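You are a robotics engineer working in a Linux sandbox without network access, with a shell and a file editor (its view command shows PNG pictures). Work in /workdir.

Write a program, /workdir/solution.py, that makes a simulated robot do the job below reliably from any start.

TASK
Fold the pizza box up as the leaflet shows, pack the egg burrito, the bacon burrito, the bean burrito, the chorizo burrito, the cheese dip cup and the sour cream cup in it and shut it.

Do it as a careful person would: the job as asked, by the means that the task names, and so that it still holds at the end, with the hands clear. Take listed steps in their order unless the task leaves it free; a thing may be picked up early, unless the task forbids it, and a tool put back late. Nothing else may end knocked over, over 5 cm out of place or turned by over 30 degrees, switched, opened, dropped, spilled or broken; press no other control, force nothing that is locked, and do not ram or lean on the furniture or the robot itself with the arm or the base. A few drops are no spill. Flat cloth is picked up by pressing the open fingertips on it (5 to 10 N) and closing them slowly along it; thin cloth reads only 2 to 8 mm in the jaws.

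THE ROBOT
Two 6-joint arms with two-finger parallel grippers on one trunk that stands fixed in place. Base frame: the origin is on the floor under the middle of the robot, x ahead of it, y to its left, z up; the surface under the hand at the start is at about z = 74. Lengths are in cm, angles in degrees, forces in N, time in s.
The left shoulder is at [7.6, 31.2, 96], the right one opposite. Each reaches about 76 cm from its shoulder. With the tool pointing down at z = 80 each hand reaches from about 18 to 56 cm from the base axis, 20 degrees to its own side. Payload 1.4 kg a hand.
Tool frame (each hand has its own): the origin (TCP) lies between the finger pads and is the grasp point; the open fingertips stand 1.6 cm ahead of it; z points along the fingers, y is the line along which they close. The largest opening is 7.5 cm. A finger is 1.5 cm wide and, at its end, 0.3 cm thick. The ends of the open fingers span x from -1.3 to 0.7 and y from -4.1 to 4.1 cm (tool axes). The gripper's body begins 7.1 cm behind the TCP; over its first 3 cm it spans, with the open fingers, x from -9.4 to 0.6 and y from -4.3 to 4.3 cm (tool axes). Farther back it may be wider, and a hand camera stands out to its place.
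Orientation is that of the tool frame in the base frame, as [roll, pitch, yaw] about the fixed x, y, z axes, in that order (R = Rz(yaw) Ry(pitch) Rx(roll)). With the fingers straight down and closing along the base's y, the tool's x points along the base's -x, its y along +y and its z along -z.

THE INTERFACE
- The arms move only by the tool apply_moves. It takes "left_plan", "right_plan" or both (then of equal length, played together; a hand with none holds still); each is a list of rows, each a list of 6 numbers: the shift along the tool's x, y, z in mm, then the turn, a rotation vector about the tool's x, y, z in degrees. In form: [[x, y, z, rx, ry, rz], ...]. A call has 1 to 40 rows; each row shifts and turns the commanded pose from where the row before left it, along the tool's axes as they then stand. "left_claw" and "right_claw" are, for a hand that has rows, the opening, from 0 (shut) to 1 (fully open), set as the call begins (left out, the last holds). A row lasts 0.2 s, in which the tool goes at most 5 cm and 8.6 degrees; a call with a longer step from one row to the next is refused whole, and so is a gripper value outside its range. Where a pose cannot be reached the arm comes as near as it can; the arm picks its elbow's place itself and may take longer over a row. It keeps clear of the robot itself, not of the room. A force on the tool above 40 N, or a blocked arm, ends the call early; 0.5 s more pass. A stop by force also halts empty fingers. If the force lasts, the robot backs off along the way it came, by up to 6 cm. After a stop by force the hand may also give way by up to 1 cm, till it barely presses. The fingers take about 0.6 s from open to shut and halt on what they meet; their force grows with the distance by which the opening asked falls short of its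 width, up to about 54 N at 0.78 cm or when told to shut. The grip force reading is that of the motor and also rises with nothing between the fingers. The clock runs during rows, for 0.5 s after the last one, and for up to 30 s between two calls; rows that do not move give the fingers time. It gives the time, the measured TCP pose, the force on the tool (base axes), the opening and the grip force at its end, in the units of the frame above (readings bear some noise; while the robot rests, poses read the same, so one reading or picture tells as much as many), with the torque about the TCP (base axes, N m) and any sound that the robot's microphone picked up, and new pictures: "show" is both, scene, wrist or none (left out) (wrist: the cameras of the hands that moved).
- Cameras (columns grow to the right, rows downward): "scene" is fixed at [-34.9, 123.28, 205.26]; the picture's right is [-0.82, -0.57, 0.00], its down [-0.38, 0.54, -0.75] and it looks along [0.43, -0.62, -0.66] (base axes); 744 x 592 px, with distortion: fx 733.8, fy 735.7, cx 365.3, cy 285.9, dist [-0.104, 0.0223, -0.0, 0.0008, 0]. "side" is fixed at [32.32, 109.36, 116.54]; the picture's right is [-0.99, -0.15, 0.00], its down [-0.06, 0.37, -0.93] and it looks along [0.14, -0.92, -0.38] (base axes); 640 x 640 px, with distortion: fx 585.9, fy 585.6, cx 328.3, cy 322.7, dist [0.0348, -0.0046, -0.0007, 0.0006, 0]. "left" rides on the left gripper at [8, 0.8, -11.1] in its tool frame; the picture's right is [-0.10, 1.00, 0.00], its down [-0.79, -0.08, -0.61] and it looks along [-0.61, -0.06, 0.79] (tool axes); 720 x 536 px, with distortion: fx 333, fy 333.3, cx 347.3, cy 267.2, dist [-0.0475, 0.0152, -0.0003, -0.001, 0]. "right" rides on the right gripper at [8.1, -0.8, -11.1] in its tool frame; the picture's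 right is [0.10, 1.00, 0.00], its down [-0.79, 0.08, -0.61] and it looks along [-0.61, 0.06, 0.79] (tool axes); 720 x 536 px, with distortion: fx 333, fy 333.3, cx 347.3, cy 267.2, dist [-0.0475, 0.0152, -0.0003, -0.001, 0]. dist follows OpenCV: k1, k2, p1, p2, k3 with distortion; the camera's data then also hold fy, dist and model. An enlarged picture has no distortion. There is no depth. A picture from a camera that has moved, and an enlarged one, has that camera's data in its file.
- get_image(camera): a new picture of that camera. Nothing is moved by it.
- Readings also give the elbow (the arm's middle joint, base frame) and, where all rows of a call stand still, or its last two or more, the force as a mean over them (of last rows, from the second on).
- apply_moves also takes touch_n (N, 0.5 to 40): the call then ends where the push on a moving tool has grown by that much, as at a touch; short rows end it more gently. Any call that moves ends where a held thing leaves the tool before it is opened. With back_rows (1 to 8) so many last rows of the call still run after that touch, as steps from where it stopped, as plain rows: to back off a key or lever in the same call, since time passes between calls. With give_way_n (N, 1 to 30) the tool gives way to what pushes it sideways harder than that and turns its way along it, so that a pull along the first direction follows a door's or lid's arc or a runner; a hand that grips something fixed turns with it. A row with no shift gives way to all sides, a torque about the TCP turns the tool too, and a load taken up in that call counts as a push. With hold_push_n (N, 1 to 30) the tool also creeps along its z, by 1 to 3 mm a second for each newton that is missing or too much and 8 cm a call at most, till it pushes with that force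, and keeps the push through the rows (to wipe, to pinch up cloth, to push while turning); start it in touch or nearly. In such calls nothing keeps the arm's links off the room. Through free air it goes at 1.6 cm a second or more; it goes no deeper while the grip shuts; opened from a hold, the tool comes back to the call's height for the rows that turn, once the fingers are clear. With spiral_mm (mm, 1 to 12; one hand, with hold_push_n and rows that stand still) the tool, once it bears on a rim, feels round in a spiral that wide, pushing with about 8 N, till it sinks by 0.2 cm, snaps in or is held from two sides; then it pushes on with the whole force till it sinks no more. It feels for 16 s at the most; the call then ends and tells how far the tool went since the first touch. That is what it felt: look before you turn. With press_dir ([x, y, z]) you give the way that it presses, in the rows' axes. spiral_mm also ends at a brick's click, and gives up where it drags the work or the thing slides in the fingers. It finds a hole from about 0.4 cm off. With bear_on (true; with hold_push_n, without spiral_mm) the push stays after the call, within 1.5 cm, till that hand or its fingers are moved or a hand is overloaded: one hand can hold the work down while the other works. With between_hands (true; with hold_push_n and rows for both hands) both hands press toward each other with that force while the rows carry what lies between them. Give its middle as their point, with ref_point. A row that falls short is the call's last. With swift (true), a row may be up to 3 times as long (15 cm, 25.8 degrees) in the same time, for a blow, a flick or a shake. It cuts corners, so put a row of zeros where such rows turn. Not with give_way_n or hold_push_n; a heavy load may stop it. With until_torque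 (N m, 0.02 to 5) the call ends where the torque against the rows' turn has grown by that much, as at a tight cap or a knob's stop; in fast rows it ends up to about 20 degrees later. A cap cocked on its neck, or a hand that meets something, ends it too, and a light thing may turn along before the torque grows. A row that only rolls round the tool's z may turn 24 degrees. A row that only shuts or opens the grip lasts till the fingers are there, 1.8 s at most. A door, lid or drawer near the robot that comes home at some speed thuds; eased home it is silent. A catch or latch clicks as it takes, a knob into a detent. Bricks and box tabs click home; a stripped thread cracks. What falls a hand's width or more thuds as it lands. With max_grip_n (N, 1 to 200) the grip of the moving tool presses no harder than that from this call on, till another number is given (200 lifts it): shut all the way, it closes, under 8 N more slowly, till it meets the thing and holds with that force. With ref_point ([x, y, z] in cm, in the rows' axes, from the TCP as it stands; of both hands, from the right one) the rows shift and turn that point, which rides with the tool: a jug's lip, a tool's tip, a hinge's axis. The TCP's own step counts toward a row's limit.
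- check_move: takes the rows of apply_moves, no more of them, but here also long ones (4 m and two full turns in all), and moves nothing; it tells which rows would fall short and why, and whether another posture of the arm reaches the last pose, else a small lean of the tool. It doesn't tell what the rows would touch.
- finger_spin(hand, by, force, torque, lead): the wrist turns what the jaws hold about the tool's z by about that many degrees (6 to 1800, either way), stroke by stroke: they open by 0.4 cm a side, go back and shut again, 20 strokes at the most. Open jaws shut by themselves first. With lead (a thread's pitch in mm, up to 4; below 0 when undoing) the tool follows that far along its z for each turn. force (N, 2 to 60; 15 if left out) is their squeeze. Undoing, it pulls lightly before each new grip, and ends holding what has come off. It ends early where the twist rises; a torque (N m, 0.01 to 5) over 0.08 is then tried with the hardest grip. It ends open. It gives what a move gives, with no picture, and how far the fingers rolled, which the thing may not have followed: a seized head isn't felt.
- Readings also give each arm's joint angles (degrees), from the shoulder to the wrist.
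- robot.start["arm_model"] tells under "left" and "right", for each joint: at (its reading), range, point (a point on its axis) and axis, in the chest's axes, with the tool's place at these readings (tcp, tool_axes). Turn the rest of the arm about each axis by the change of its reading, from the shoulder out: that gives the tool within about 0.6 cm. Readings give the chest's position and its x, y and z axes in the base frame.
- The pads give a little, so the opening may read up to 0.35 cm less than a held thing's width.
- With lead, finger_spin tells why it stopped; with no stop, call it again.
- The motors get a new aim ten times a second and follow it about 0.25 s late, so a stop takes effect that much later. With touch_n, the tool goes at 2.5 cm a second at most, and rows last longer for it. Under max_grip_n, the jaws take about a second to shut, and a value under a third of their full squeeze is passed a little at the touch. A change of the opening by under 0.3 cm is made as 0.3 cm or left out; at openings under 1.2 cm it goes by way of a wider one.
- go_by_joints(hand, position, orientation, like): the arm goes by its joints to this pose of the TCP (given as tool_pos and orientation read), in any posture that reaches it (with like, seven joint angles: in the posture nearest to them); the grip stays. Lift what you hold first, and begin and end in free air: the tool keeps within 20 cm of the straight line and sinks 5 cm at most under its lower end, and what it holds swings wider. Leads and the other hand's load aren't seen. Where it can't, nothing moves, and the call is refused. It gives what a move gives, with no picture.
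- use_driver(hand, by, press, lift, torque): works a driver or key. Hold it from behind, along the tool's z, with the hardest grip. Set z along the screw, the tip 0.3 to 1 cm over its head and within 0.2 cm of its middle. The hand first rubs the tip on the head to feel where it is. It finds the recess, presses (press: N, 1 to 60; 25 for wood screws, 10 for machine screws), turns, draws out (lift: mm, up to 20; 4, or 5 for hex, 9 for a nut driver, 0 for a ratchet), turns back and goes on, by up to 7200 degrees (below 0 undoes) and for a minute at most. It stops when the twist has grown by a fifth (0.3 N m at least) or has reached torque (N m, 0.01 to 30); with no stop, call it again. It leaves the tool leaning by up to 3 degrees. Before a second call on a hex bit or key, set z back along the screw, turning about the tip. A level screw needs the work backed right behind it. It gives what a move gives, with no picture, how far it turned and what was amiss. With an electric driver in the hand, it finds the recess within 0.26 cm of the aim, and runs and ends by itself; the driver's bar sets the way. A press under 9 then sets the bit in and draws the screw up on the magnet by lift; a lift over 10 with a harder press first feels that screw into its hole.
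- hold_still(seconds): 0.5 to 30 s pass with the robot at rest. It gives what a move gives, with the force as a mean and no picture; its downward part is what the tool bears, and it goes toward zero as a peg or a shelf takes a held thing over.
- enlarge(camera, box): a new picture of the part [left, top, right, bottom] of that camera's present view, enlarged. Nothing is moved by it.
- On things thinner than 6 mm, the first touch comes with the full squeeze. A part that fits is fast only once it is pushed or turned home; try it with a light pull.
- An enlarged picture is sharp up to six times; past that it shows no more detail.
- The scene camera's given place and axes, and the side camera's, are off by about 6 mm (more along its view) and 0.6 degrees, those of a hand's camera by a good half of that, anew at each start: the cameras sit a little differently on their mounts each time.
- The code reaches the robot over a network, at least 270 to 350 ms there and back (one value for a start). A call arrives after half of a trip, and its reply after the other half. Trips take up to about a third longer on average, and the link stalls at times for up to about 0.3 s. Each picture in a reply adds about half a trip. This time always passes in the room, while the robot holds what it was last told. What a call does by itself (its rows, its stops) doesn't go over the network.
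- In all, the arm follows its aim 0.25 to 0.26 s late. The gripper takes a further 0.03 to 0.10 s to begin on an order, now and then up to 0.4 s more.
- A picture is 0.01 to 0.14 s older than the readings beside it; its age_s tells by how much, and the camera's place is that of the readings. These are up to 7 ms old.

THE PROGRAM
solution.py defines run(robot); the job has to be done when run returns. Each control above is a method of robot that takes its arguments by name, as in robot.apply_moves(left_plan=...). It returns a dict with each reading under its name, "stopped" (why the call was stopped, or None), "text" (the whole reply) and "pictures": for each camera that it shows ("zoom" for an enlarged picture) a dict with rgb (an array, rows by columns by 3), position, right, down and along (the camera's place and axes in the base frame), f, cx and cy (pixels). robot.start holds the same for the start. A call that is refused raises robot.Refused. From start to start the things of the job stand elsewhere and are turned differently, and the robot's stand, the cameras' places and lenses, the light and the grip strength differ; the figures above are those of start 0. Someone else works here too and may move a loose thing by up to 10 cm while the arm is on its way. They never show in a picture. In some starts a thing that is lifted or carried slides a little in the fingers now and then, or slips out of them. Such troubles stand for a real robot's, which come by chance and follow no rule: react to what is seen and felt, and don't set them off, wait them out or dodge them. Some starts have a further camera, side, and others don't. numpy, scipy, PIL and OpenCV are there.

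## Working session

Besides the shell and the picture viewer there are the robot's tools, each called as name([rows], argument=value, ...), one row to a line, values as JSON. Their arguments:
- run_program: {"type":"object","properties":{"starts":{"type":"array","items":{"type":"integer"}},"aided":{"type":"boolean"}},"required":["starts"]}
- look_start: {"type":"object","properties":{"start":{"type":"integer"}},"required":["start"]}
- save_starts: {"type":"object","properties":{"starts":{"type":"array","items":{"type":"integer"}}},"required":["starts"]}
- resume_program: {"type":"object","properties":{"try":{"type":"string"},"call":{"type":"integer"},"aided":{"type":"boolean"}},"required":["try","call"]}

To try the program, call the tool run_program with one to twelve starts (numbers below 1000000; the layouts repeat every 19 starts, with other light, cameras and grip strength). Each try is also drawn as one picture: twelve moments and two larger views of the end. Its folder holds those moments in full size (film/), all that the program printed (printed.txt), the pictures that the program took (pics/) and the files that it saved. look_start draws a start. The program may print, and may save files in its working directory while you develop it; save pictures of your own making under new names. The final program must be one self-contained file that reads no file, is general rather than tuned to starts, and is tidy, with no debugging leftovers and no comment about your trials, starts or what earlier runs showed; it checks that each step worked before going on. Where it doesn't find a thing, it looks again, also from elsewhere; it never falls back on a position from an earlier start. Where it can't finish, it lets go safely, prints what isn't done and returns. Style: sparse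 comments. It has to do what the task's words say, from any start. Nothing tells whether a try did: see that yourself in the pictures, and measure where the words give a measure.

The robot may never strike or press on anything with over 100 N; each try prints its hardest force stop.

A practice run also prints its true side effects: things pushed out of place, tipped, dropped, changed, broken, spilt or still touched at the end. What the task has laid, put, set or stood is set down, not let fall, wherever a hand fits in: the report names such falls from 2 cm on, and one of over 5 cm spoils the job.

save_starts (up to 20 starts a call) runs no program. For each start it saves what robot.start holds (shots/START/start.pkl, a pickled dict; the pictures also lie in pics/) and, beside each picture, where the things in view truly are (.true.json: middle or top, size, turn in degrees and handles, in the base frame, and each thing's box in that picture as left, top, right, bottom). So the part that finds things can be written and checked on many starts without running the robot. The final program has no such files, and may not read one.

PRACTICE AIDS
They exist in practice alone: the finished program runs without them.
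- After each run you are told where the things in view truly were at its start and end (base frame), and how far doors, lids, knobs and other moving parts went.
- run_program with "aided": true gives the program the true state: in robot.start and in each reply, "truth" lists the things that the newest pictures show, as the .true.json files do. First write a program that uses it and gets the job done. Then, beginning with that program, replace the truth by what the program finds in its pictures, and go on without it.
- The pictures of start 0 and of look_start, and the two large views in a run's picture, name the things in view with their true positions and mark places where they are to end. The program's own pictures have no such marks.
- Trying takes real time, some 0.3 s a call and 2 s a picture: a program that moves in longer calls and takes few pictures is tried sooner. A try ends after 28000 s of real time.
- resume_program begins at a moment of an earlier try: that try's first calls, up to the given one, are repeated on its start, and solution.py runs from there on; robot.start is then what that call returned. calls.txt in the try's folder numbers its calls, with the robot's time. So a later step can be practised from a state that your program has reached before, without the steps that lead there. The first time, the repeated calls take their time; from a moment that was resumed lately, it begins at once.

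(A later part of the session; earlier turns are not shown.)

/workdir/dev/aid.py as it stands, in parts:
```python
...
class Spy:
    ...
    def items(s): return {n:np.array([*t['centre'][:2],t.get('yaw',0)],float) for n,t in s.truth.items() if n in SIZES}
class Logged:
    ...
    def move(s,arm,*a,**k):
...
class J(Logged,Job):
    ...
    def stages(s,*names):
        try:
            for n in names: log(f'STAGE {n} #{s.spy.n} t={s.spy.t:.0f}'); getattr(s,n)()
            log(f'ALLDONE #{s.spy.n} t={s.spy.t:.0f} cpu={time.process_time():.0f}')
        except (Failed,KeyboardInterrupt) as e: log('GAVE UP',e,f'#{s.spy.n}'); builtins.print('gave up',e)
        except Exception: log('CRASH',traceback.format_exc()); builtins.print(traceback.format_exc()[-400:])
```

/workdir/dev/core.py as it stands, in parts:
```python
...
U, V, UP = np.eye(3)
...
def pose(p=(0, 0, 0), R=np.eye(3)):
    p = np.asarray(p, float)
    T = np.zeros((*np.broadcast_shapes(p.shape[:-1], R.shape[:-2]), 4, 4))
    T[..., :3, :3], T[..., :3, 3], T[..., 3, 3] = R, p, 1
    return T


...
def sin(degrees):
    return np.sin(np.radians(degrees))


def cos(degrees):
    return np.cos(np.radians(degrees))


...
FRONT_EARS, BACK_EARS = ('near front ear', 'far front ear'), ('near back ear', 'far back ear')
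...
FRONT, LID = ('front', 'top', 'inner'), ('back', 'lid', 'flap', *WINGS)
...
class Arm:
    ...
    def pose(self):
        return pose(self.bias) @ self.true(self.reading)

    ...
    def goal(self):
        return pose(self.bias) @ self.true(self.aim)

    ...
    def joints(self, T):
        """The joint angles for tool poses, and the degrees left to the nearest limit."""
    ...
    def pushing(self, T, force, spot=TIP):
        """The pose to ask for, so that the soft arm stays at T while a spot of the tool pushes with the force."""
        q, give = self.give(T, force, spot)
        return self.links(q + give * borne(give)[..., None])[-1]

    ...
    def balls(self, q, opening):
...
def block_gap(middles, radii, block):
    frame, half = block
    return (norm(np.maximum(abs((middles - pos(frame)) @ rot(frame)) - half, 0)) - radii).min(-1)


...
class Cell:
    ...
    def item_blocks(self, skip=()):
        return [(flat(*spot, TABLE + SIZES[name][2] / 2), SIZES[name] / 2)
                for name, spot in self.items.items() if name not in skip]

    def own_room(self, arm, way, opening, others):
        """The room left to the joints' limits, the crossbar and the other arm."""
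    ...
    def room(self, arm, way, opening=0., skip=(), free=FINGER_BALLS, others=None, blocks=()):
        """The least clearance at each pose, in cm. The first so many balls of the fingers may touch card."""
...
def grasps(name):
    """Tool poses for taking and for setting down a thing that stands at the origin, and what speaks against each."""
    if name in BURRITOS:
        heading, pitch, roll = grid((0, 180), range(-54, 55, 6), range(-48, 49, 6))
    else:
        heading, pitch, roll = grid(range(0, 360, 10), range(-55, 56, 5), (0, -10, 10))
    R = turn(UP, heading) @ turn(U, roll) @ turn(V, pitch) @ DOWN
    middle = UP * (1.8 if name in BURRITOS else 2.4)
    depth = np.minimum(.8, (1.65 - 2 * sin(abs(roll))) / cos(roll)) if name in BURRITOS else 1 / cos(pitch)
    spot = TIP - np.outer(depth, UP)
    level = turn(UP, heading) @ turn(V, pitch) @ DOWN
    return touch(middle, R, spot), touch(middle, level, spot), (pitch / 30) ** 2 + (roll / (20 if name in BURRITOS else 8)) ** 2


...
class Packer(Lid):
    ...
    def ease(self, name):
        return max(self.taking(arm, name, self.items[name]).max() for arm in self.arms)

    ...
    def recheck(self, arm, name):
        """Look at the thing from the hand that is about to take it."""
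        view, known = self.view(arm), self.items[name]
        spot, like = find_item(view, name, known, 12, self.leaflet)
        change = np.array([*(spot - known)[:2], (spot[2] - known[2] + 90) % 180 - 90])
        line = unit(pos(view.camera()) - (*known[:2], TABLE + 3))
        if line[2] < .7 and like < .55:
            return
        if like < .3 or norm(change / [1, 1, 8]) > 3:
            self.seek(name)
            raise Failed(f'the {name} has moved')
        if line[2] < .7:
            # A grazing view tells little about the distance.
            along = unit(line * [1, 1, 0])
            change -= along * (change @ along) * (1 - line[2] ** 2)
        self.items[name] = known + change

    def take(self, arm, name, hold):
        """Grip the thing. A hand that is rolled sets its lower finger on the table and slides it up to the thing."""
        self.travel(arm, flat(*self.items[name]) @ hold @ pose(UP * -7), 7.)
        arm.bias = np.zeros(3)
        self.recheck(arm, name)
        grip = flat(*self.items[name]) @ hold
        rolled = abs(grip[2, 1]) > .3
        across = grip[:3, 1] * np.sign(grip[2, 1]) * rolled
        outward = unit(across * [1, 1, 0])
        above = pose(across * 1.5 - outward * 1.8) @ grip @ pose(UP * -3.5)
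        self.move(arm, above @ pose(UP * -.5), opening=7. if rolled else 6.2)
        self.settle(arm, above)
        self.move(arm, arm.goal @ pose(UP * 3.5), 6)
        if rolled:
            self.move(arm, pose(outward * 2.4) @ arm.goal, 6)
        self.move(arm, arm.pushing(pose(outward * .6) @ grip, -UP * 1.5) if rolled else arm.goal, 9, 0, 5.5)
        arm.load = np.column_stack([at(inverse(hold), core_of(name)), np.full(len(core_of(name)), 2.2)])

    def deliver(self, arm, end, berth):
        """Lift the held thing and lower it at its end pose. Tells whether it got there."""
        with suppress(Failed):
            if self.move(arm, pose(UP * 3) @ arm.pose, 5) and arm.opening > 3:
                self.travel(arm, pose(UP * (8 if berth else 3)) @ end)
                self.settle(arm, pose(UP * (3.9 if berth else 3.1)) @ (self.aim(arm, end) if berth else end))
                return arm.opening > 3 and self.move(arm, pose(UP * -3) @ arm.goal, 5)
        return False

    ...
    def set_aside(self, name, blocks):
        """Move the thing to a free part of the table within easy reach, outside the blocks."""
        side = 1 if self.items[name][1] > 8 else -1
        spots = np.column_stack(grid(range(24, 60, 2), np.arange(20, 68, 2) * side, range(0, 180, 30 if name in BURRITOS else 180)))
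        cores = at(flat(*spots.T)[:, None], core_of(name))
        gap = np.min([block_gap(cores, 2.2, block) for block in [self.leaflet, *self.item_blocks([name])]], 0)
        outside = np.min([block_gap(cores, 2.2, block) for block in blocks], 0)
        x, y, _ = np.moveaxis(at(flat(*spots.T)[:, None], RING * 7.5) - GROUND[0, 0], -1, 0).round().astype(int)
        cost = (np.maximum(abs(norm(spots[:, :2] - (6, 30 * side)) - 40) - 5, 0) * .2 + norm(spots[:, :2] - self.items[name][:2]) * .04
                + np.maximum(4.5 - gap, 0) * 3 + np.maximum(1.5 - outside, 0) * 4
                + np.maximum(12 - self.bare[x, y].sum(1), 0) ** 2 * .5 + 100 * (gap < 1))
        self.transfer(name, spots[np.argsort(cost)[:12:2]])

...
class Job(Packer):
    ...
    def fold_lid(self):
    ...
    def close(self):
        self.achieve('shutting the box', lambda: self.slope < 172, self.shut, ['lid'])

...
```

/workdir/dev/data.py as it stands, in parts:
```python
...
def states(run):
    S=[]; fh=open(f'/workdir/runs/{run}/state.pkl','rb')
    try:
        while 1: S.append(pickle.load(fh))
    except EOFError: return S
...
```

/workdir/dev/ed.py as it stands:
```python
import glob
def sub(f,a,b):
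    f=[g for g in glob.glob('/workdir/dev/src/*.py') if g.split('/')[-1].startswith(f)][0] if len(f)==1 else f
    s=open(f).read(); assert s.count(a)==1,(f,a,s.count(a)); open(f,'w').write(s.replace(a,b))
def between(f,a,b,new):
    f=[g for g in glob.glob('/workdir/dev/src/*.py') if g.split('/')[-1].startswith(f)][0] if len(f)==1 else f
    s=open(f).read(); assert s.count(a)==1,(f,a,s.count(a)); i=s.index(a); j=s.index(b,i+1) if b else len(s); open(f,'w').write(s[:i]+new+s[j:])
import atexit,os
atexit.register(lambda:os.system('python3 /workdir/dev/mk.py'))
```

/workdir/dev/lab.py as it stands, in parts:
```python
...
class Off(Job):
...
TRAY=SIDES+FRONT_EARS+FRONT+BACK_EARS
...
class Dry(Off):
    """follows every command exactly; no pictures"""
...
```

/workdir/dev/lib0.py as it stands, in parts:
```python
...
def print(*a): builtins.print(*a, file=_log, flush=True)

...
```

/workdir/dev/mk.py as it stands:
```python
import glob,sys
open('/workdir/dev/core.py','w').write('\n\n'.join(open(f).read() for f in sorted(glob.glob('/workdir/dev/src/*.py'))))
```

run_program(starts=[0,2,16,10,14,7,17], aided=true)

```text
start 0: the program ran to its end; ended at 274 s after 113 calls; force stops 0; side effects: none; picture: runs/079_start0/film.png
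truly, at the start (base frame, cm): pizza box middle [45.6, 11.3, 74.1], turned 0.0 degrees; egg burrito middle [49.9, -29.0, 75.8], turned -33.0 degrees; pizza box inside top [45.6, 11.4, 74.3], turned 0.0 degrees; bacon burrito middle [32.6, -22.5, 75.8], turned 73.0 degrees; bean burrito middle [68.9, -12.2, 75.8], turned -152.0 degrees; chorizo burrito middle [71.0, -28.6, 75.8], turned 102.0 degrees; cheese dip cup middle [69.0, 49.9, 75.7], turned 141.0 degrees; sour cream cup middle [44.1, 62.6, 75.7], turned -166.0 degrees; pizza box left lid wing middle [33.6, 37.9, 74.1], turned to 0.0 degrees (shut 90.0, open 0.0); pizza box lid flap middle [45.4, 50.1, 74.1], turned to 0.0 degrees (shut 90.0, open 0.0); pizza box lid middle [45.5, 37.6, 74.1], turned to 0.0 degrees (shut 90.0, open 0.0); pizza box left back ear middle [32.6, 24.5, 74.1], turned to 0.0 degrees (shut 90.0, open 0.0); pizza box back wall middle [45.5, 24.7, 74.1], turned to -0.0 degrees (shut 90.0, open 0.0); pizza box right lid wing middle [57.4, 38.0, 74.1], turned to 0.0 degrees (shut 90.0, open 0.0)
truly, at the end (base frame, cm): pizza box middle [45.6, 11.3, 74.1], turned 0.0 degrees; egg burrito middle [49.9, -29.0, 75.8], turned -33.0 degrees; pizza box inside top [45.6, 11.4, 74.3], turned 0.0 degrees; bacon burrito middle [32.6, -22.5, 75.8], turned 73.0 degrees; bean burrito middle [45.9, -39.3, 75.8], turned -180.0 degrees; chorizo burrito middle [52.5, -18.3, 75.8], turned -30.0 degrees; cheese dip cup middle [33.7, 57.3, 75.7], turned 141.0 degrees; sour cream cup middle [44.1, 62.6, 75.7], turned -166.0 degrees; pizza box lid flap middle [45.4, 50.1, 74.1], turned to 0.0 degrees (shut 90.0, open 0.0); pizza box left lid wing middle [33.6, 37.9, 74.1], turned to 0.0 degrees (shut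 90.0, open 0.0); pizza box lid middle [45.5, 37.6, 74.1], turned to 0.0 degrees (shut 90.0, open 0.0); pizza box right lid wing middle [57.4, 38.0, 74.1], turned to 0.0 degrees (shut 90.0, open 0.0); pizza box left back ear middle [32.6, 24.5, 74.1], turned to 0.0 degrees (shut 90.0, open 0.0); pizza box back wall middle [45.5, 24.7, 74.1], turned to -0.0 degrees (shut 90.0, open 0.0); pizza box right back ear middle [58.4, 24.6, 74.1], turned to 0.0 degrees (shut 90.0, open 0.0)
truly, parts that move: pizza box left lid wing turns from 90 (shut) to 0 (open) degrees: 0 at the start, 0 to 0 on the way, 0 at the end; pizza box lid flap turns from 90 (shut) to 0 (open) degrees: 0 at the start, 0 to 0 on the way, 0 at the end; pizza box lid turns from 90 (shut) to 0 (open) degrees: 0 at the start, 0 to 0 on the way, 0 at the end; pizza box left back ear turns from 90 (shut) to 0 (open) degrees: 0 at the start, 0 to 0 on the way, 0 at the end; pizza box back wall turns from 90 (shut) to 0 (open) degrees: -0 at the start, -0 to -0 on the way, -0 at the end; pizza box right lid wing turns from 90 (shut) to 0 (open) degrees: 0 at the start, 0 to 0 on the way, 0 at the end; pizza box left side turns from 90 (shut) to 0 (open) degrees: 0 at the start, 0 to 0 on the way, 0 at the end; pizza box right back ear turns from 90 (shut) to 0 (open) degrees: 0 at the start, 0 to 0 on the way, 0 at the end

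start 2: the program ran to its end; ended at 420 s after 183 calls; force stops 0; side effects: none; picture: runs/079_start2/film.png
truly, at the start (base frame, cm): pizza box middle [39.3, 10.1, 74.1], turned 10.0 degrees; egg burrito middle [40.4, -35.8, 75.8], turned -17.0 degrees; pizza box inside top [39.2, 10.2, 74.3], turned 10.0 degrees; bacon burrito middle [45.0, -22.4, 75.8], turned -94.0 degrees; bean burrito middle [63.4, -6.7, 75.8], turned 169.0 degrees; chorizo burrito middle [72.7, -18.7, 75.8], turned -62.0 degrees; cheese dip cup middle [61.8, 46.1, 75.7], turned -45.0 degrees; sour cream cup middle [51.1, 52.0, 75.7], turned 108.0 degrees; pizza box lid flap middle [32.3, 48.2, 74.1], turned to 0.0 degrees (shut 90.0, open 0.0); pizza box lid middle [34.5, 36.0, 74.1], turned to 0.0 degrees (shut 90.0, open 0.0); pizza box left lid wing middle [22.8, 34.2, 74.1], turned to 0.0 degrees (shut 90.0, open 0.0); pizza box right lid wing middle [46.2, 38.5, 74.1], turned to 0.0 degrees (shut 90.0, open 0.0); pizza box back wall middle [36.8, 23.3, 74.1], turned to -0.0 degrees (shut 90.0, open 0.0); pizza box left back ear middle [24.2, 20.8, 74.1], turned to 0.0 degrees (shut 90.0, open 0.0); pizza box right back ear middle [49.6, 25.4, 74.1], turned to 0.0 degrees (shut 90.0, open 0.0); pizza box inner wall middle [42.8, -9.2, 74.1], turned to 0.0 degrees (shut 90.0, open 0.0)
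truly, at the end (base frame, cm): pizza box middle [39.3, 10.1, 74.1], turned 10.0 degrees; egg burrito middle [40.4, -35.8, 75.8], turned -17.0 degrees; pizza box inside top [39.2, 10.2, 74.3], turned 10.0 degrees; bacon burrito middle [45.0, -22.4, 75.8], turned -94.0 degrees; bean burrito middle [61.9, -13.1, 75.8], turned 171.0 degrees; chorizo burrito middle [52.7, -25.9, 75.8], turned -89.0 degrees; cheese dip cup middle [37.6, 57.6, 75.7], turned -46.0 degrees; sour cream cup middle [51.1, 52.0, 75.7], turned 108.0 degrees; pizza box lid flap middle [32.3, 48.2, 74.1], turned to 0.0 degrees (shut 90.0, open 0.0); pizza box right lid wing middle [46.2, 38.5, 74.1], turned to 0.0 degrees (shut 90.0, open 0.0); pizza box lid middle [34.5, 36.0, 74.1], turned to 0.0 degrees (shut 90.0, open 0.0); pizza box left lid wing middle [22.8, 34.2, 74.1], turned to 0.0 degrees (shut 90.0, open 0.0); pizza box right back ear middle [49.6, 25.4, 74.1], turned to 0.0 degrees (shut 90.0, open 0.0); pizza box back wall middle [36.8, 23.3, 74.1], turned to -0.0 degrees (shut 90.0, open 0.0); pizza box left back ear middle [24.2, 20.8, 74.1], turned to 0.0 degrees (shut 90.0, open 0.0); pizza box inner wall middle [42.8, -9.2, 74.1], turned to 0.0 degrees (shut 90.0, open 0.0)
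truly, parts that move: pizza box lid flap turns from 90 (shut) to 0 (open) degrees: 0 at the start, 0 to 0 on the way, 0 at the end; pizza box lid turns from 90 (shut) to 0 (open) degrees: 0 at the start, 0 to 0 on the way, 0 at the end; pizza box left lid wing turns from 90 (shut) to 0 (open) degrees: 0 at the start, 0 to 0 on the way, 0 at the end; pizza box right lid wing turns from 90 (shut) to 0 (open) degrees: 0 at the start, 0 to 0 on the way, 0 at the end; pizza box back wall turns from 90 (shut) to 0 (open) degrees: -0 at the start, -0 to -0 on the way, -0 at the end; pizza box left back ear turns from 90 (shut) to 0 (open) degrees: 0 at the start, 0 to 0 on the way, 0 at the end; pizza box right back ear turns from 90 (shut) to 0 (open) degrees: 0 at the start, 0 to 0 on the way, 0 at the end; pizza box inner wall turns from 90 (shut) to 0 (open) degrees: 0 at the start, 0 to 0 on the way, 0 at the end
fetching bean burrito: the bean burrito did not get to its place
fetching chorizo burrito: the chorizo burrito did not get to its place
fetching chorizo burrito: the chorizo burrito did not get to its place

start 16: the program ran to its end; ended at 229 s after 91 calls; force stops 0; side effects: none; picture: runs/079_start16/film.png
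truly, at the start (base frame, cm): pizza box middle [43.3, -14.0, 74.1], turned 2.0 degrees; egg burrito middle [39.1, -42.8, 75.8], turned 165.0 degrees; pizza box inside top [43.3, -13.8, 74.3], turned 2.0 degrees; bacon burrito middle [49.7, -47.9, 75.8], turned -85.0 degrees; bean burrito middle [60.5, -43.1, 75.8], turned -81.0 degrees; chorizo burrito middle [69.9, -31.1, 75.8], turned 82.0 degrees; cheese dip cup middle [47.0, 40.8, 75.7], turned 103.0 degrees; sour cream cup middle [66.8, 33.4, 75.7], turned 175.0 degrees; pizza box left back ear middle [29.9, -1.3, 74.1], turned to 0.0 degrees (shut 90.0, open 0.0); pizza box left lid wing middle [30.3, 12.2, 74.1], turned to 0.0 degrees (shut 90.0, open 0.0); pizza box back wall middle [42.7, -0.6, 74.1], turned to -0.0 degrees (shut 90.0, open 0.0); pizza box left side middle [30.4, -14.5, 74.1], turned to -0.0 degrees (shut 90.0, open 0.0); pizza box lid middle [42.2, 12.3, 74.1], turned to 0.0 degrees (shut 90.0, open 0.0); pizza box lid flap middle [41.7, 24.7, 74.1], turned to 0.0 degrees (shut 90.0, open 0.0); pizza box right back ear middle [55.6, -0.2, 74.1], turned to 0.0 degrees (shut 90.0, open 0.0); pizza box right lid wing middle [54.1, 13.1, 74.1], turned to 0.0 degrees (shut 90.0, open 0.0)
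truly, at the end (base frame, cm): pizza box middle [43.3, -14.0, 74.1], turned 2.0 degrees; egg burrito middle [39.1, -42.8, 75.8], turned 165.0 degrees; pizza box inside top [43.3, -13.8, 74.3], turned 2.0 degrees; bacon burrito middle [49.7, -47.9, 75.8], turned -85.0 degrees; bean burrito middle [60.5, -43.1, 75.8], turned -81.0 degrees; chorizo burrito middle [41.4, -54.4, 75.8], turned -59.0 degrees; cheese dip cup middle [47.0, 40.8, 75.7], turned 103.0 degrees; sour cream cup middle [46.8, 49.8, 75.7], turned 177.0 degrees; pizza box lid flap middle [41.7, 24.7, 74.1], turned to 0.0 degrees (shut 90.0, open 0.0); pizza box left front ear middle [30.9, -27.8, 74.1], turned to -0.0 degrees (shut 90.0, open 0.0); pizza box inner wall middle [44.0, -33.5, 74.1], turned to -0.0 degrees (shut 90.0, open 0.0); pizza box wall top middle [43.9, -30.5, 74.1], turned to -0.0 degrees (shut 90.0, open 0.0); pizza box front wall middle [43.8, -27.4, 74.1], turned to -0.0 degrees (shut 90.0, open 0.0); pizza box right lid wing middle [54.1, 13.1, 74.1], turned to 0.0 degrees (shut 90.0, open 0.0); pizza box left side middle [30.4, -14.5, 74.1], turned to -0.0 degrees (shut 90.0, open 0.0); pizza box lid middle [42.2, 12.3, 74.1], turned to 0.0 degrees (shut 90.0, open 0.0)
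truly, parts that move: pizza box left back ear turns from 90 (shut) to 0 (open) degrees: 0 at the start, 0 to 0 on the way, 0 at the end; pizza box left lid wing turns from 90 (shut) to 0 (open) degrees: 0 at the start, 0 to 0 on the way, 0 at the end; pizza box back wall turns from 90 (shut) to 0 (open) degrees: -0 at the start, -0 to -0 on the way, -0 at the end; pizza box left side turns from 90 (shut) to 0 (open) degrees: -0 at the start, -0 to -0 on the way, -0 at the end; pizza box lid turns from 90 (shut) to 0 (open) degrees: 0 at the start, 0 to 0 on the way, 0 at the end; pizza box lid flap turns from 90 (shut) to 0 (open) degrees: 0 at the start, 0 to 0 on the way, 0 at the end; pizza box right back ear turns from 90 (shut) to 0 (open) degrees: 0 at the start, 0 to 0 on the way, 0 at the end; pizza box right lid wing turns from 90 (shut) to 0 (open) degrees: 0 at the start, 0 to 0 on the way, 0 at the end

start 10: the program ran to its end; ended at 221 s after 90 calls; force stops 0; side effects: none; picture: runs/079_start10/film.png
truly, at the start (base frame, cm): pizza box middle [39.1, -0.7, 74.1], turned 25.0 degrees; egg burrito middle [30.6, -44.4, 75.8], turned -110.0 degrees; pizza box inside top [39.0, -0.6, 74.3], turned 25.0 degrees; bacon burrito middle [26.3, -29.7, 75.8], turned 110.0 degrees; bean burrito middle [58.6, -35.5, 75.8], turned 59.0 degrees; chorizo burrito middle [43.3, -40.5, 75.8], turned 118.0 degrees; cheese dip cup middle [61.8, 28.2, 75.7], turned -179.0 degrees; sour cream cup middle [72.3, 32.2, 75.7], turned -144.0 degrees; pizza box right lid wing middle [38.5, 28.5, 74.1], turned to 0.0 degrees (shut 90.0, open 0.0); pizza box lid flap middle [22.6, 34.4, 74.1], turned to 0.0 degrees (shut 90.0, open 0.0);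 pizza box lid middle [27.9, 23.1, 74.1], turned to 0.0 degrees (shut 90.0, open 0.0); pizza box right back ear middle [45.2, 16.7, 74.1], turned to 0.0 degrees (shut 90.0, open 0.0); pizza box left lid wing middle [17.0, 18.4, 74.1], turned to 0.0 degrees (shut 90.0, open 0.0); pizza box back wall middle [33.4, 11.4, 74.1], turned to -0.0 degrees (shut 90.0, open 0.0); peg tin middle [38.0, -94.0, 76.2], turned -90.0 degrees; pizza box left front ear middle [33.1, -18.2, 74.1], turned to -0.0 degrees (shut 90.0, open 0.0)
truly, at the end (base frame, cm): pizza box middle [39.1, -0.7, 74.1], turned 25.0 degrees; egg burrito middle [30.6, -44.4, 75.8], turned -110.0 degrees; pizza box inside top [39.0, -0.6, 74.3], turned 25.0 degrees; bacon burrito middle [26.3, -29.7, 75.8], turned 110.0 degrees; bean burrito middle [58.6, -35.5, 75.8], turned 59.0 degrees; chorizo burrito middle [43.3, -40.5, 75.8], turned 118.0 degrees; cheese dip cup middle [48.5, 30.6, 75.7], turned -179.0 degrees; sour cream cup middle [48.0, 40.4, 75.7], turned -144.0 degrees; pizza box right lid wing middle [38.5, 28.5, 74.1], turned to 0.0 degrees (shut 90.0, open 0.0); pizza box right back ear middle [45.2, 16.7, 74.1], turned to 0.0 degrees (shut 90.0, open 0.0); pizza box lid flap middle [22.6, 34.4, 74.1], turned to 0.0 degrees (shut 90.0, open 0.0); pizza box lid middle [27.9, 23.1, 74.1], turned to 0.0 degrees (shut 90.0, open 0.0); pizza box back wall middle [33.4, 11.4, 74.1], turned to -0.0 degrees (shut 90.0, open 0.0); pizza box left front ear middle [33.1, -18.2, 74.1], turned to -0.0 degrees (shut 90.0, open 0.0); pizza box right side middle [50.8, 4.8, 74.1], turned to 0.0 degrees (shut 90.0, open 0.0); pizza box left lid wing middle [17.0, 18.4, 74.1], turned to 0.0 degrees (shut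 90.0, open 0.0)
truly, parts that move: pizza box right lid wing turns from 90 (shut) to 0 (open) degrees: 0 at the start, 0 to 0 on the way, 0 at the end; pizza box lid flap turns from 90 (shut) to 0 (open) degrees: 0 at the start, 0 to 0 on the way, 0 at the end; pizza box lid turns from 90 (shut) to 0 (open) degrees: 0 at the start, 0 to 0 on the way, 0 at the end; pizza box right back ear turns from 90 (shut) to 0 (open) degrees: 0 at the start, 0 to 0 on the way, 0 at the end; pizza box left lid wing turns from 90 (shut) to 0 (open) degrees: 0 at the start, 0 to 0 on the way, 0 at the end; pizza box back wall turns from 90 (shut) to 0 (open) degrees: -0 at the start, -0 to -0 on the way, -0 at the end; pizza box left front ear turns from 90 (shut) to 0 (open) degrees: -0 at the start, -0 to -0 on the way, -0 at the end; pizza box left back ear turns from 90 (shut) to 0 (open) degrees: 0 at the start, 0 to 0 on the way, 0 at the end

start 14: the program ran to its end; ended at 281 s after 112 calls; force stops 0; side effects: none; picture: runs/079_start14/film.png
truly, at the start (base frame, cm): pizza box middle [50.8, -7.8, 74.1], turned 26.0 degrees; egg burrito middle [34.4, -43.5, 75.8], turned 133.0 degrees; pizza box inside top [50.7, -7.6, 74.3], turned 26.0 degrees; bacon burrito middle [41.2, -57.1, 75.8], turned 165.0 degrees; bean burrito middle [48.6, -40.0, 75.8], turned 153.0 degrees; chorizo burrito middle [70.4, -33.8, 75.8], turned -167.0 degrees; cheese dip cup middle [45.6, 42.3, 75.7], turned -151.0 degrees; sour cream cup middle [68.6, 14.1, 75.7], turned -143.0 degrees; pizza box lid flap middle [33.5, 26.9, 74.1], turned to 0.0 degrees (shut 90.0, open 0.0); pizza box left front ear middle [45.1, -25.4, 74.1], turned to -0.0 degrees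 (shut 90.0, open 0.0); pizza box left side middle [39.2, -13.5, 74.1], turned to 0.0 degrees (shut 90.0, open 0.0); pizza box lid middle [39.0, 15.8, 74.1], turned to 0.0 degrees (shut 90.0, open 0.0); pizza box front wall middle [56.7, -19.8, 74.1], turned to -0.0 degrees (shut 90.0, open 0.0); pizza box wall top middle [58.1, -22.6, 74.1], turned to -0.0 degrees (shut 90.0, open 0.0); pizza box right lid wing middle [49.5, 21.4, 74.1], turned to 0.0 degrees (shut 90.0, open 0.0); pizza box inner wall middle [59.5, -25.3, 74.1], turned to -0.0 degrees (shut 90.0, open 0.0)
truly, at the end (base frame, cm): pizza box middle [50.8, -7.8, 74.1], turned 26.0 degrees; egg burrito middle [34.4, -43.5, 75.8], turned 133.0 degrees; pizza box inside top [50.7, -7.6, 74.3], turned 26.0 degrees; bacon burrito middle [41.2, -57.1, 75.8], turned 165.0 degrees; bean burrito middle [48.6, -40.0, 75.8], turned 153.0 degrees; chorizo burrito middle [33.3, -66.2, 76.0], turned 179.0 degrees; cheese dip cup middle [45.6, 42.3, 75.7], turned -151.0 degrees; sour cream cup middle [55.1, 33.3, 75.7], turned 172.0 degrees; pizza box right lid wing middle [49.5, 21.4, 74.1], turned to 0.0 degrees (shut 90.0, open 0.0); pizza box lid flap middle [33.5, 26.9, 74.1], turned to 0.0 degrees (shut 90.0, open 0.0); pizza box right back ear middle [56.4, 9.8, 74.1], turned to 0.0 degrees (shut 90.0, open 0.0); pizza box lid middle [39.0, 15.8, 74.1], turned to 0.0 degrees (shut 90.0, open 0.0); pizza box back wall middle [44.8, 4.2, 74.1], turned to -0.0 degrees (shut 90.0, open 0.0); pizza box left front ear middle [45.1, -25.4, 74.1], turned to -0.0 degrees (shut 90.0, open 0.0); pizza box left lid wing middle [28.2, 10.8, 74.1], turned to 0.0 degrees (shut 90.0, open 0.0); pizza box right side middle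 [62.3, -2.0, 74.1], turned to 0.0 degrees (shut 90.0, open 0.0)
truly, parts that move: pizza box lid flap turns from 90 (shut) to 0 (open) degrees: 0 at the start, 0 to 0 on the way, 0 at the end; pizza box left front ear turns from 90 (shut) to 0 (open) degrees: -0 at the start, -0 to -0 on the way, -0 at the end; pizza box left side turns from 90 (shut) to 0 (open) degrees: 0 at the start, 0 to 0 on the way, 0 at the end; pizza box lid turns from 90 (shut) to 0 (open) degrees: 0 at the start, 0 to 0 on the way, 0 at the end; pizza box front wall turns from 90 (shut) to 0 (open) degrees: -0 at the start, -0 to -0 on the way, -0 at the end; pizza box wall top turns from 90 (shut) to 0 (open) degrees: -0 at the start, -0 to -0 on the way, -0 at the end; pizza box right lid wing turns from 90 (shut) to 0 (open) degrees: 0 at the start, 0 to 0 on the way, 0 at the end; pizza box inner wall turns from 90 (shut) to 0 (open) degrees: -0 at the start, -0 to -0 on the way, -0 at the end

start 7: the program ran to its end; ended at 234 s after 98 calls; force stops 0; side effects: none; picture: runs/079_start7/film.png
truly, at the start (base frame, cm): pizza box middle [46.0, -10.6, 74.1], turned 27.0 degrees; egg burrito middle [34.8, -34.3, 75.8], turned -34.0 degrees; pizza box inside top [45.9, -10.4, 74.3], turned 27.0 degrees; bacon burrito middle [50.4, -41.5, 75.8], turned 116.0 degrees; bean burrito middle [68.3, -18.6, 75.8], turned -134.0 degrees; chorizo burrito middle [65.5, -35.8, 75.8], turned -112.0 degrees; cheese dip cup middle [50.6, 44.7, 75.7], turned -56.0 degrees; sour cream cup middle [58.8, 45.1, 75.7], turned 38.0 degrees; pizza box left lid wing middle [23.2, 7.8, 74.1], turned to 0.0 degrees (shut 90.0, open 0.0); pizza box left front ear middle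 [40.6, -28.2, 74.1], turned to -0.0 degrees (shut 90.0, open 0.0); pizza box lid middle [34.0, 12.9, 74.1], turned to 0.0 degrees (shut 90.0, open 0.0); pizza box left back ear middle [28.5, -4.7, 74.1], turned to 0.0 degrees (shut 90.0, open 0.0); pizza box left side middle [34.5, -16.5, 74.1], turned to 0.0 degrees (shut 90.0, open 0.0); pizza box back wall middle [39.9, 1.4, 74.1], turned to -0.0 degrees (shut 90.0, open 0.0); pizza box front wall middle [52.1, -22.5, 74.1], turned to -0.0 degrees (shut 90.0, open 0.0); pizza box wall top middle [53.6, -25.3, 74.1], turned to -0.0 degrees (shut 90.0, open 0.0)
truly, at the end (base frame, cm): pizza box middle [46.1, -10.5, 74.2], turned 27.0 degrees; egg burrito middle [34.8, -34.3, 75.8], turned -34.0 degrees; pizza box inside top [46.0, -10.3, 74.3], turned 27.0 degrees; bacon burrito middle [50.4, -41.5, 75.8], turned 116.0 degrees; bean burrito middle [38.2, -46.1, 75.8], turned 179.0 degrees; chorizo burrito middle [40.7, -57.1, 75.8], turned 0.0 degrees; cheese dip cup middle [50.6, 44.7, 75.7], turned -56.0 degrees; sour cream cup middle [58.8, 45.1, 75.7], turned 38.0 degrees; pizza box left front ear middle [40.8, -28.2, 74.2], turned to 0.0 degrees (shut 90.0, open 0.0); pizza box lid flap middle [28.3, 23.9, 74.2], turned to -0.0 degrees (shut 90.0, open 0.0); pizza box inner wall middle [55.1, -27.9, 74.2], turned to -0.0 degrees (shut 90.0, open 0.0); pizza box wall top middle [53.7, -25.2, 74.2], turned to -0.0 degrees (shut 90.0, open 0.0); pizza box front wall middle [52.3, -22.4, 74.2], turned to 0.0 degrees (shut 90.0, open 0.0); pizza box right lid wing middle [44.4, 18.7, 74.2], turned to -0.0 degrees (shut 90.0, open 0.0); pizza box lid middle [34.0, 12.9, 74.2], turned to 0.0 degrees (shut 90.0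, open 0.0); pizza box left side middle [34.6, -16.4, 74.2], turned to 0.0 degrees (shut 90.0, open 0.0)
truly, parts that move: pizza box left lid wing turns from 90 (shut) to 0 (open) degrees: 0 at the start, 0 to 0 on the way, 0 at the end; pizza box left front ear turns from 90 (shut) to 0 (open) degrees: -0 at the start, -0 to -0 on the way, 0 at the end; pizza box lid turns from 90 (shut) to 0 (open) degrees: 0 at the start, 0 to 0 on the way, 0 at the end; pizza box left back ear turns from 90 (shut) to 0 (open) degrees: 0 at the start, 0 to 0 on the way, 0 at the end; pizza box left side turns from 90 (shut) to 0 (open) degrees: 0 at the start, 0 to 0 on the way, 0 at the end; pizza box back wall turns from 90 (shut) to 0 (open) degrees: -0 at the start, -0 to -0 on the way, -0 at the end; pizza box front wall turns from 90 (shut) to 0 (open) degrees: -0 at the start, -0 to -0 on the way, 0 at the end; pizza box wall top turns from 90 (shut) to 0 (open) degrees: -0 at the start, -0 to -0 on the way, -0 at the end

start 17: the program ran to its end; ended at 138 s after 49 calls; force stops 0; side effects: none; picture: runs/079_start17/film.png
truly, at the start (base frame, cm): pizza box middle [33.8, -13.8, 74.1], turned -12.0 degrees; egg burrito middle [23.4, -44.1, 75.8], turned 36.0 degrees; pizza box inside top [33.9, -13.6, 74.3], turned -12.0 degrees; bacon burrito middle [38.4, -47.5, 75.8], turned -70.0 degrees; bean burrito middle [50.0, -52.6, 75.8], turned -3.0 degrees; chorizo burrito middle [52.5, -39.3, 75.8], turned -12.0 degrees; cheese dip cup middle [57.6, -3.9, 75.7], turned -128.0 degrees; sour cream cup middle [39.0, 38.5, 75.7], turned 85.0 degrees; pizza box lid flap middle [42.1, 24.1, 74.1], turned to 0.0 degrees (shut 90.0, open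 0.0); pizza box left lid wing middle [27.9, 14.8, 74.1], turned to 0.0 degrees (shut 90.0, open 0.0); pizza box lid middle [39.4, 11.9, 74.1], turned to 0.0 degrees (shut 90.0, open 0.0); pizza box inner wall middle [29.7, -32.9, 74.1], turned to -0.0 degrees (shut 90.0, open 0.0); pizza box right lid wing middle [51.1, 9.8, 74.1], turned to 0.0 degrees (shut 90.0, open 0.0); pizza box left back ear middle [24.0, 1.9, 74.1], turned to 0.0 degrees (shut 90.0, open 0.0); pizza box wall top middle [30.3, -29.9, 74.1], turned to -0.0 degrees (shut 90.0, open 0.0); pizza box back wall middle [36.7, -0.7, 74.1], turned to -0.0 degrees (shut 90.0, open 0.0)
truly, at the end (base frame, cm): pizza box middle [33.8, -13.8, 74.1], turned -12.0 degrees; egg burrito middle [23.4, -44.1, 75.8], turned 36.0 degrees; pizza box inside top [33.9, -13.6, 74.3], turned -12.0 degrees; bacon burrito middle [38.4, -47.5, 75.8], turned -70.0 degrees; bean burrito middle [50.0, -52.6, 75.8], turned -3.0 degrees; chorizo burrito middle [52.5, -39.3, 75.8], turned -12.0 degrees; cheese dip cup middle [57.6, -3.9, 75.7], turned -128.0 degrees; sour cream cup middle [39.0, 38.5, 75.7], turned 85.0 degrees; pizza box lid flap middle [42.1, 24.1, 74.1], turned to 0.0 degrees (shut 90.0, open 0.0); pizza box inner wall middle [29.7, -32.9, 74.1], turned to -0.0 degrees (shut 90.0, open 0.0); pizza box wall top middle [30.3, -29.9, 74.1], turned to -0.0 degrees (shut 90.0, open 0.0); pizza box front wall middle [31.0, -26.9, 74.1], turned to -0.0 degrees (shut 90.0, open 0.0); pizza box left lid wing middle [27.9, 14.8, 74.1], turned to 0.0 degrees (shut 90.0, open 0.0); pizza box lid middle [39.4, 11.9, 74.1], turned to 0.0 degrees (shut 90.0, open 0.0); pizza box left front ear middle [18.4, -24.0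, 74.1], turned to -0.0 degrees (shut 90.0, open 0.0); pizza box right front ear middle [43.6, -29.5, 74.1], turned to -0.0 degrees (shut 90.0, open 0.0)
truly, parts that move: pizza box lid flap turns from 90 (shut) to 0 (open) degrees: 0 at the start, 0 to 0 on the way, 0 at the end; pizza box left lid wing turns from 90 (shut) to 0 (open) degrees: 0 at the start, 0 to 0 on the way, 0 at the end; pizza box lid turns from 90 (shut) to 0 (open) degrees: 0 at the start, 0 to 0 on the way, 0 at the end; pizza box inner wall turns from 90 (shut) to 0 (open) degrees: -0 at the start, -0 to -0 on the way, -0 at the end; pizza box right lid wing turns from 90 (shut) to 0 (open) degrees: 0 at the start, 0 to 0 on the way, 0 at the end; pizza box left back ear turns from 90 (shut) to 0 (open) degrees: 0 at the start, 0 to 0 on the way, 0 at the end; pizza box wall top turns from 90 (shut) to 0 (open) degrees: -0 at the start, -0 to -0 on the way, -0 at the end; pizza box back wall turns from 90 (shut) to 0 (open) degrees: -0 at the start, -0 to -0 on the way, -0 at the end
```

```bash
cd /workdir; dev/lg '079_start*' 0:9999 'transfer [a-z]+ [a-z]+|PUT|PRINT' '^#\d+ (?!PUT)' | sed -E 's/ burrito| dip cup| cream cup//g' | cut -c1-150; dev/lg 079_start2 50:140 'FIND|take|deliver|TXT|PRINT' 'settle' | sed -E 's/\[\[.*\]<[a-z_]+//' | cut -c1-130 | head -40
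```

```text
== 079_start0
 transfer bean right ease=-1.1 z=[0.67, 0.31, -0.67] roll=0.00 from [69.1 -12.6 24.9] to [46. -40. 0.] | TRUE [68.9 -12.2 -152. ]
#70 PUT bean [46. -40. 0.] | TRUE [45.9, -39.3, 75.8] -180.0 t0
 transfer chorizo right ease=-1.7 z=[0.57, 0.14, -0.81] roll=-0.59 from [71.7 -28.8 103.8] to [52. -20. 150.] | TRUE [71. -28.6 102. ]
#92 PUT chorizo [52. -20. 150.] | TRUE [52.5, -18.3, 75.8] -30.0 t0
 transfer cheese left ease=-4.1 z=[0.77, -0.02, -0.63] roll=0.17 from [69.7 50.1 0. ] to [34. 58. 0.] | TRUE [69. 49.9 141. ]
#113 PUT cheese [34. 58. 0.] | TRUE [33.7, 57.3, 75.7] 141.0 t0
== 079_start2
 transfer bean right ease=-0.3 z=[0.61, 0.07, -0.79] roll=0.21 from [64.3 -7.9 171. ] to [54. -26. 90.] | TRUE [63.4 -6.7 169. ]
#70 PUT bean [62.6 -15.7 170.7] | TRUE [61.9, -13.1, 75.8] 171.0 t0
PRINT fetching bean: the bean did not get to its place
 transfer chorizo right ease=-3.3 z=[0.71, -0.03, -0.71] roll=0.67 from [73.2 -20.6 113.5] to [54. -28. 90.] | TRUE [72.7 -18.7 -62. ]
#98 PUT chorizo [73.7 -20. 121.3] | TRUE [73.6, -17.3, 76.0] -57.0 t32
PRINT fetching chorizo: the chorizo did not get to its place
 transfer chorizo right ease=-3.6 z=[0.71, 0.06, -0.71] roll=0.67 from [73.5 -19.7 120.6] to [54. -28. 90.] | TRUE [73.6 -17.3 -57. ]
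#130 PUT chorizo [72.4 -20.7 123.7] | TRUE [71.8, -18.4, 75.8] -57.0 t0
PRINT fetching chorizo: the chorizo did not get to its place
 transfer chorizo right ease=-3.0 z=[0.67, 0.02, -0.74] roll=0.59 from [72.3 -20.1 128.6] to [54. -28. 90.] | TRUE [71.8 -18.4 -57. ]
#160 PUT chorizo [54. -28. 90.] | TRUE [52.7, -25.9, 75.8] -89.0 t0
 transfer cheese left ease=0.1 z=[0.54, 0.2, -0.82] roll=0.00 from [64. 45.5 0. ] to [40. 58. 0.] | TRUE [61.8 46.1 -45. ]
#183 PUT cheese [40. 58. 0.] | TRUE [37.6, 57.6, 75.7] -46.0 t0
== 079_start7
 transfer bean right ease=-2.2 z=[0.6, 0.34, -0.73] roll=-0.21 from [69.8 -17.7 42.7] to [40. -46. 0.] | TRUE [68.3 -18.6 -134. ]
#74 PUT bean [40. -46. 0.] | TRUE [38.2, -46.1, 75.8] 179.0 t0
 transfer chorizo right ease=0.1 z=[0.38, -0.15, -0.91] roll=0.41 from [66.6 -35. 68.6] to [42. -56. 0.] | TRUE [65.5 -35.8 -112. ]
#98 PUT chorizo [42. -56. 0.] | TRUE [40.7, -57.1, 75.8] 0.0 t0
== 079_start10
 transfer cheese left ease=-0.3 z=[0.41, -0.49, -0.77] roll=0.00 from [63.5 27.5 0. ] to [50. 30. 0.] | TRUE [61.8 28.2 -179. ]
#70 PUT cheese [50. 30. 0.] | TRUE [48.5, 30.6, 75.7] -179.0 t0
 transfer sour left ease=-36.3 z=[0.77, -0.02, -0.63] roll=0.17 from [74.3 31.2 0. ] to [50. 40. 0.] | TRUE [72.3 32.2 -144. ]
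#90 PUT sour [50. 40. 0.] | TRUE [48.0, 40.4, 75.7] -144.0 t0
== 079_start14
 transfer chorizo right ease=-2.1 z=[0.66, -0.14, -0.74] roll=-0.41 from [71. -33. 17.2] to [34. -66. 0.] | TRUE [70.4 -33.8 -167. ]
#90 PUT chorizo [34. -66. 0.] | TRUE [33.3, -66.2, 76.0] 179.0 t32
 transfer sour left ease=-0.8 z=[0.61, -0.35, -0.71] roll=0.00 from [68.3 15.2 0. ] to [54. 34. 0.] | TRUE [68.6 14.1 -143. ]
#112 PUT sour [54. 34. 0.] | TRUE [55.1, 33.3, 75.7] 172.0 t0
== 079_start16
 transfer chorizo right ease=-1.7 z=[0.58, -0.08, -0.81] roll=-0.59 from [70.7 -31.3 82.3] to [40. -56. 120.] | TRUE [69.9 -31.1 82. ]
#70 PUT chorizo [40. -56. 120.] | TRUE [41.4, -54.4, 75.8] -59.0 t0
 transfer sour left ease=0.1 z=[0.56, 0.1, -0.82] roll=0.00 from [66.4 33.7 0. ] to [46. 50. 0.] | TRUE [66.8 33.4 175. ]
#91 PUT sour [46. 50. 0.] | TRUE [46.8, 49.8, 75.7] 177.0 t0
== 079_start17
== 079_start2
#53 travel<take r tip=[16.9 -20.6 6.6] F=[0. -0.2 0.3] w=7.00 g=0
 FIND bean burrito 12 [61.7 -13.5 168. ] like=0.37 el=0.45 was [64.3 -7.9 171. ]
#56 take  r tip=[19. -20.5 4.5] F=[-0.2 -0.2 -0. ] w=6.20 g=0
#60 take  r tip=[21.5 -21. 1.4] F=[0.4 0.2 0.1] w=6.20 g=0
#62 take  r tip=[21.5 -21.1 1.3] F=[0.5 0.2 0.1] w=0.00 g=30
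#63 deliver<transfer r tip=[21.8 -21.1 4.4] F=[-0.6 -0. 0.2] w=0.00 g=29
PRINT fetching bean burrito: the bean burrito did not get to its place
#78 travel<take r tip=[23.3 -34.4 6.6] F=[1.2 0.2 -0.8] w=7.00 g=0
 FIND chorizo burrito 12 [72.2 -21.3 124.5] like=0.62 el=0.50 was [73.2 -20.6 113.5]
#81 take  r tip=[23.8 -36.6 5.4] F=[1.2 0.5 -1.3] w=7.00 g=0
#86 take  r tip=[26.9 -36.1 2.7] F=[0.8 0.2 -1. ] w=7.00 g=0
#88 take  r tip=[29.1 -35.3 2.7] F=[1.3 0.4 -0.8] w=7.00 g=0
#90 take  r tip=[28.5 -35.7 1.9] F=[-2.2 -0.4 -0.7] w=4.16 g=19
 TXT 91 ['stopped in row 5 (right hand): the held thing left the tool; the commanded pose is now the measured one']
#91 deliver<transfer r tip=[28.1 -35.6 3.9] F=[0. 0. 0.] w=3.39 g=0 STOP
#92 deliver<transfer r tip=[28. -35.6 6.5] F=[-0.1 -0. 0.4] w=0.00 g=35
PRINT fetching chorizo burrito: the chorizo burrito did not get to its place
#108 travel<take r tip=[23.6 -34. 6.5] F=[0.5 0. -0.7] w=6.97 g=0
 FIND chorizo burrito 12 [73.8 -20.1 121.9] like=0.67 el=0.50 was [73.5 -19.7 120.6]
#111 take  r tip=[25. -35.1 5.4] F=[0.6 0.5 -0.3] w=6.97 g=0
#115 take  r tip=[27.9 -35.1 2.7] F=[0.5 0.4 -0.7] w=6.97 g=0
#117 take  r tip=[30.2 -33.9 2.8] F=[0.4 0.1 -0.7] w=6.97 g=0
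#119 take  r tip=[29.4 -34.3 1.7] F=[-1. -0.2 -0.8] w=3.89 g=7
#120 deliver<transfer r tip=[28.5 -34.2 2.7] F=[-0.9 -0.4 2.8] w=3.87 g=6
#121 deliver<transfer r tip=[27.7 -34.2 3.9] F=[-0.6 -0.3 2.7] w=3.87 g=6
#122 travel<deliver r tip=[27.7 -34.5 2.5] F=[-0.7 -0.5 3.1] w=3.87 g=6
#125 deliver<transfer r tip=[28.4 -34.7 1.8] F=[0.4 0.1 0.3] w=3.87 g=6
PRINT fetching chorizo burrito: the chorizo burrito did not get to its place
#140 travel<take r tip=[22.7 -34.3 6.6] F=[1. 0.3 -1. ] w=6.97 g=0
 FIND chorizo burrito 12 [71.8 -20.9 121.8] like=0.62 el=0.49 was [72.3 -20.1 128.6]
```

```bash
cd /workdir; grep -A16 '^# 89 ' runs/079_start2/text.txt | grep -E 'right_(gr|con)|^#'; python3 - <<'EOF'
import sys; sys.path.insert(0,'/workdir/dev')
from lab import *
from data import states
s=Off((38,0,0),foot=(90,0,0))
for name,yaw in(('sour cream cup',0),('egg burrito',90),('egg burrito',45),('egg burrito',0)):
    o=[]
    for r in range(64,75):
        s.items={name:np.array([6+r,-45.,yaw])}; s.items[name][:2]=(6+r*cos(-20),-30+r*sin(-20)); s.items[name][2]-=20
        o.append(round(s.ease(name),1))
    print(name,yaw,o)
S=states('079_start2'); st=[x for x in S if x[1]==120][-1][2]
s.__dict__.update(st); a=s.right
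print(s.items.keys(),a.load is not None,s.room(a,a.goal[None],3.9,free=0),s.own_room(a,a.goal[None],3.9,None)[0],a.joints(a.goal))
q=a.joints(a.goal)[0]; m,r=a.balls(q,3.9); print('leaf',block_gap(m,r*1.3,s.leaflet),[round(float(block_gap(m,r,b)),1) for b in s.item_blocks()])
EOF
```

```text
# 89 apply_moves t: 229.8
right_contact_force: [-4.0, 1.9, 1.3]
right_gripper_width: 4.16
right_gripper_force: 19.0
sour cream cup 0 [np.float64(-0.8), np.float64(-0.8), np.float64(-1.6), np.float64(-1.6), np.float64(-4.0), np.float64(-36.3), np.float64(-63.1), np.float64(-121.6), np.float64(-180.2), np.float64(-238.8), np.float64(-297.4)]
egg burrito 90 [np.float64(-1.6), np.float64(-1.7), np.float64(-2.1), np.float64(-2.9), np.float64(-3.0), np.float64(-4.2), np.float64(-4.3), np.float64(-5.6), np.float64(-79.9), np.float64(-138.5), np.float64(-197.1)]
egg burrito 45 [np.float64(-1.0), np.float64(-1.3), np.float64(-1.9), np.float64(-2.2), np.float64(-2.6), np.float64(-3.3), np.float64(-4.3), np.float64(-5.0), np.float64(-6.0), np.float64(-7.3), np.float64(-8.8)]
egg burrito 0 [np.float64(-0.5), np.float64(-1.1), np.float64(-1.1), np.float64(-1.5), np.float64(-3.3), np.float64(-3.3), np.float64(-47.9), np.float64(-106.5), np.float64(-165.1), np.float64(-223.7), np.float64(-282.4)]
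dict_keys(['egg burrito', 'bacon burrito', 'cheese dip cup', 'sour cream cup', 'bean burrito']) True [0.21] [0.21] (array([ 5.32, 73.98, 42.87, 17.38, 89.42, 70.56]), np.float64(2.6241960599313927))
leaf 2.0265240453533 [21.0, 14.3, 53.3, 60.1, 2.4]
```

```bash
cd /workdir; dev/py - <<'EOF'
from ed import *
sub('9',"range(-55, 56, 5), (0, -10, 10))","range(-55, 56, 5), (0, -9, 9, -17, 17))")
sub('9',"if line[2] < .7 and like < .55:","if line[2] < .7 and like < (.3 if self.misses < 2 else .6):")
sub('9',"""            self.move(arm, pose(outward * 2.4) @ arm.goal, 6)
        self.move(arm, arm.pushing(pose(outward * .6) @ grip, -UP * 1.5) if rolled else arm.goal, 9, 0, 5.5)
""","""            self.move(arm, pose(outward * 2.4) @ arm.goal, 6)
            self.move(arm, arm.pushing(pose(outward * .6) @ grip, -UP * 1.5), 5, 5.)
        self.move(arm, arm.goal, 9, 0, 5.5)
""")
sub('9',"self.move(arm, pose(UP * 3) @ arm.pose, 5) and","self.move(arm, pose(UP * 3.5 - arm.pose[:3, 2] * [5, 5, 0]) @ arm.pose, 6) and")
sub('9',"np.arange(20, 68, 2) * side","np.arange(20, 64, 2) * side")
EOF
python3 - <<'EOF'
import sys; sys.path.insert(0,'/workdir/dev')
from lab import *
s=Off((38,0,0),foot=(90,0,0))
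name='sour cream cup'; o=[]
for r in range(64,75):
    s.items={name:np.array([6+r*cos(-20),-30+r*sin(-20),0])}; t=time.time(); o.append(round(float(s.ease(name)),1))
print(o,time.time()-t)
s=Dry((38,0,0),TRAY[:7]); s.firm=TRAY[:7]; s.fold_lid(); s.close()
EOF
cat > solution.py <<'EOF'
import sys; sys.path.insert(0,'/workdir/dev')
from aid import *
def run(robot):
    s=J(robot); s.peek=('shut','roll_over'); s.peek_cam='scene'; s.show=(*FRONT,*LID,*BACK_EARS); s.most={'locking':3,'folding':3,'shutting':2,'raising':7}; s.limit=2700
    s.stages('explore','fold_tray','fold_lid','fill','close')
EOF
```

```text
[-0.8, -0.8, -1.6, -1.6, -3.8, -36.2, -41.1, -99.6, -158.2, -216.7, -275.3] 1.0480945110321045
folding the back ears
   spot [38.  4.  0.] 0.8 s
  inspect left ('near back ear', 'far back ear') [38.  4.  0.]
  inspect left ('near back ear', 'far back ear') [38.  4.  0.]
raising the back wall
   spot [ 39. -11.   0.] 6.9 s
  inspect left ('near back ear', 'far back ear') [ 39. -11.   0.]
  inspect left ('back',) [ 39. -11.   0.]
folding the near wing
   spot [ 39. -15. -12.] 0.8 s
  inspect left ('back',) [ 39. -15. -12.]
  inspect left ('near wing',) [ 39. -15. -12.]
folding the far wing
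   spot [ 39. -11.   4.] 0.7 s
  inspect left ('back',) [ 39. -11.   4.]
  inspect left ('far wing',) [ 39. -11.   4.]
folding the flap
   spot [ 39. -11.   0.] 1.5 s
  inspect left ('back',) [ 39. -11.   0.]
  inspect left ('flap',) [ 39. -11.   0.]
   spot [ 39. -11.   0.] 0.1 s
  inspect left ('back',) [ 39. -11.   0.]
squaring the wings
  inspect left ('back', 'near wing', 'far wing') [ 39. -11.   0.]
raising the back wall
shutting the box
  inspect right ('lid', 'flap') [ 39. -11.   0.]
```

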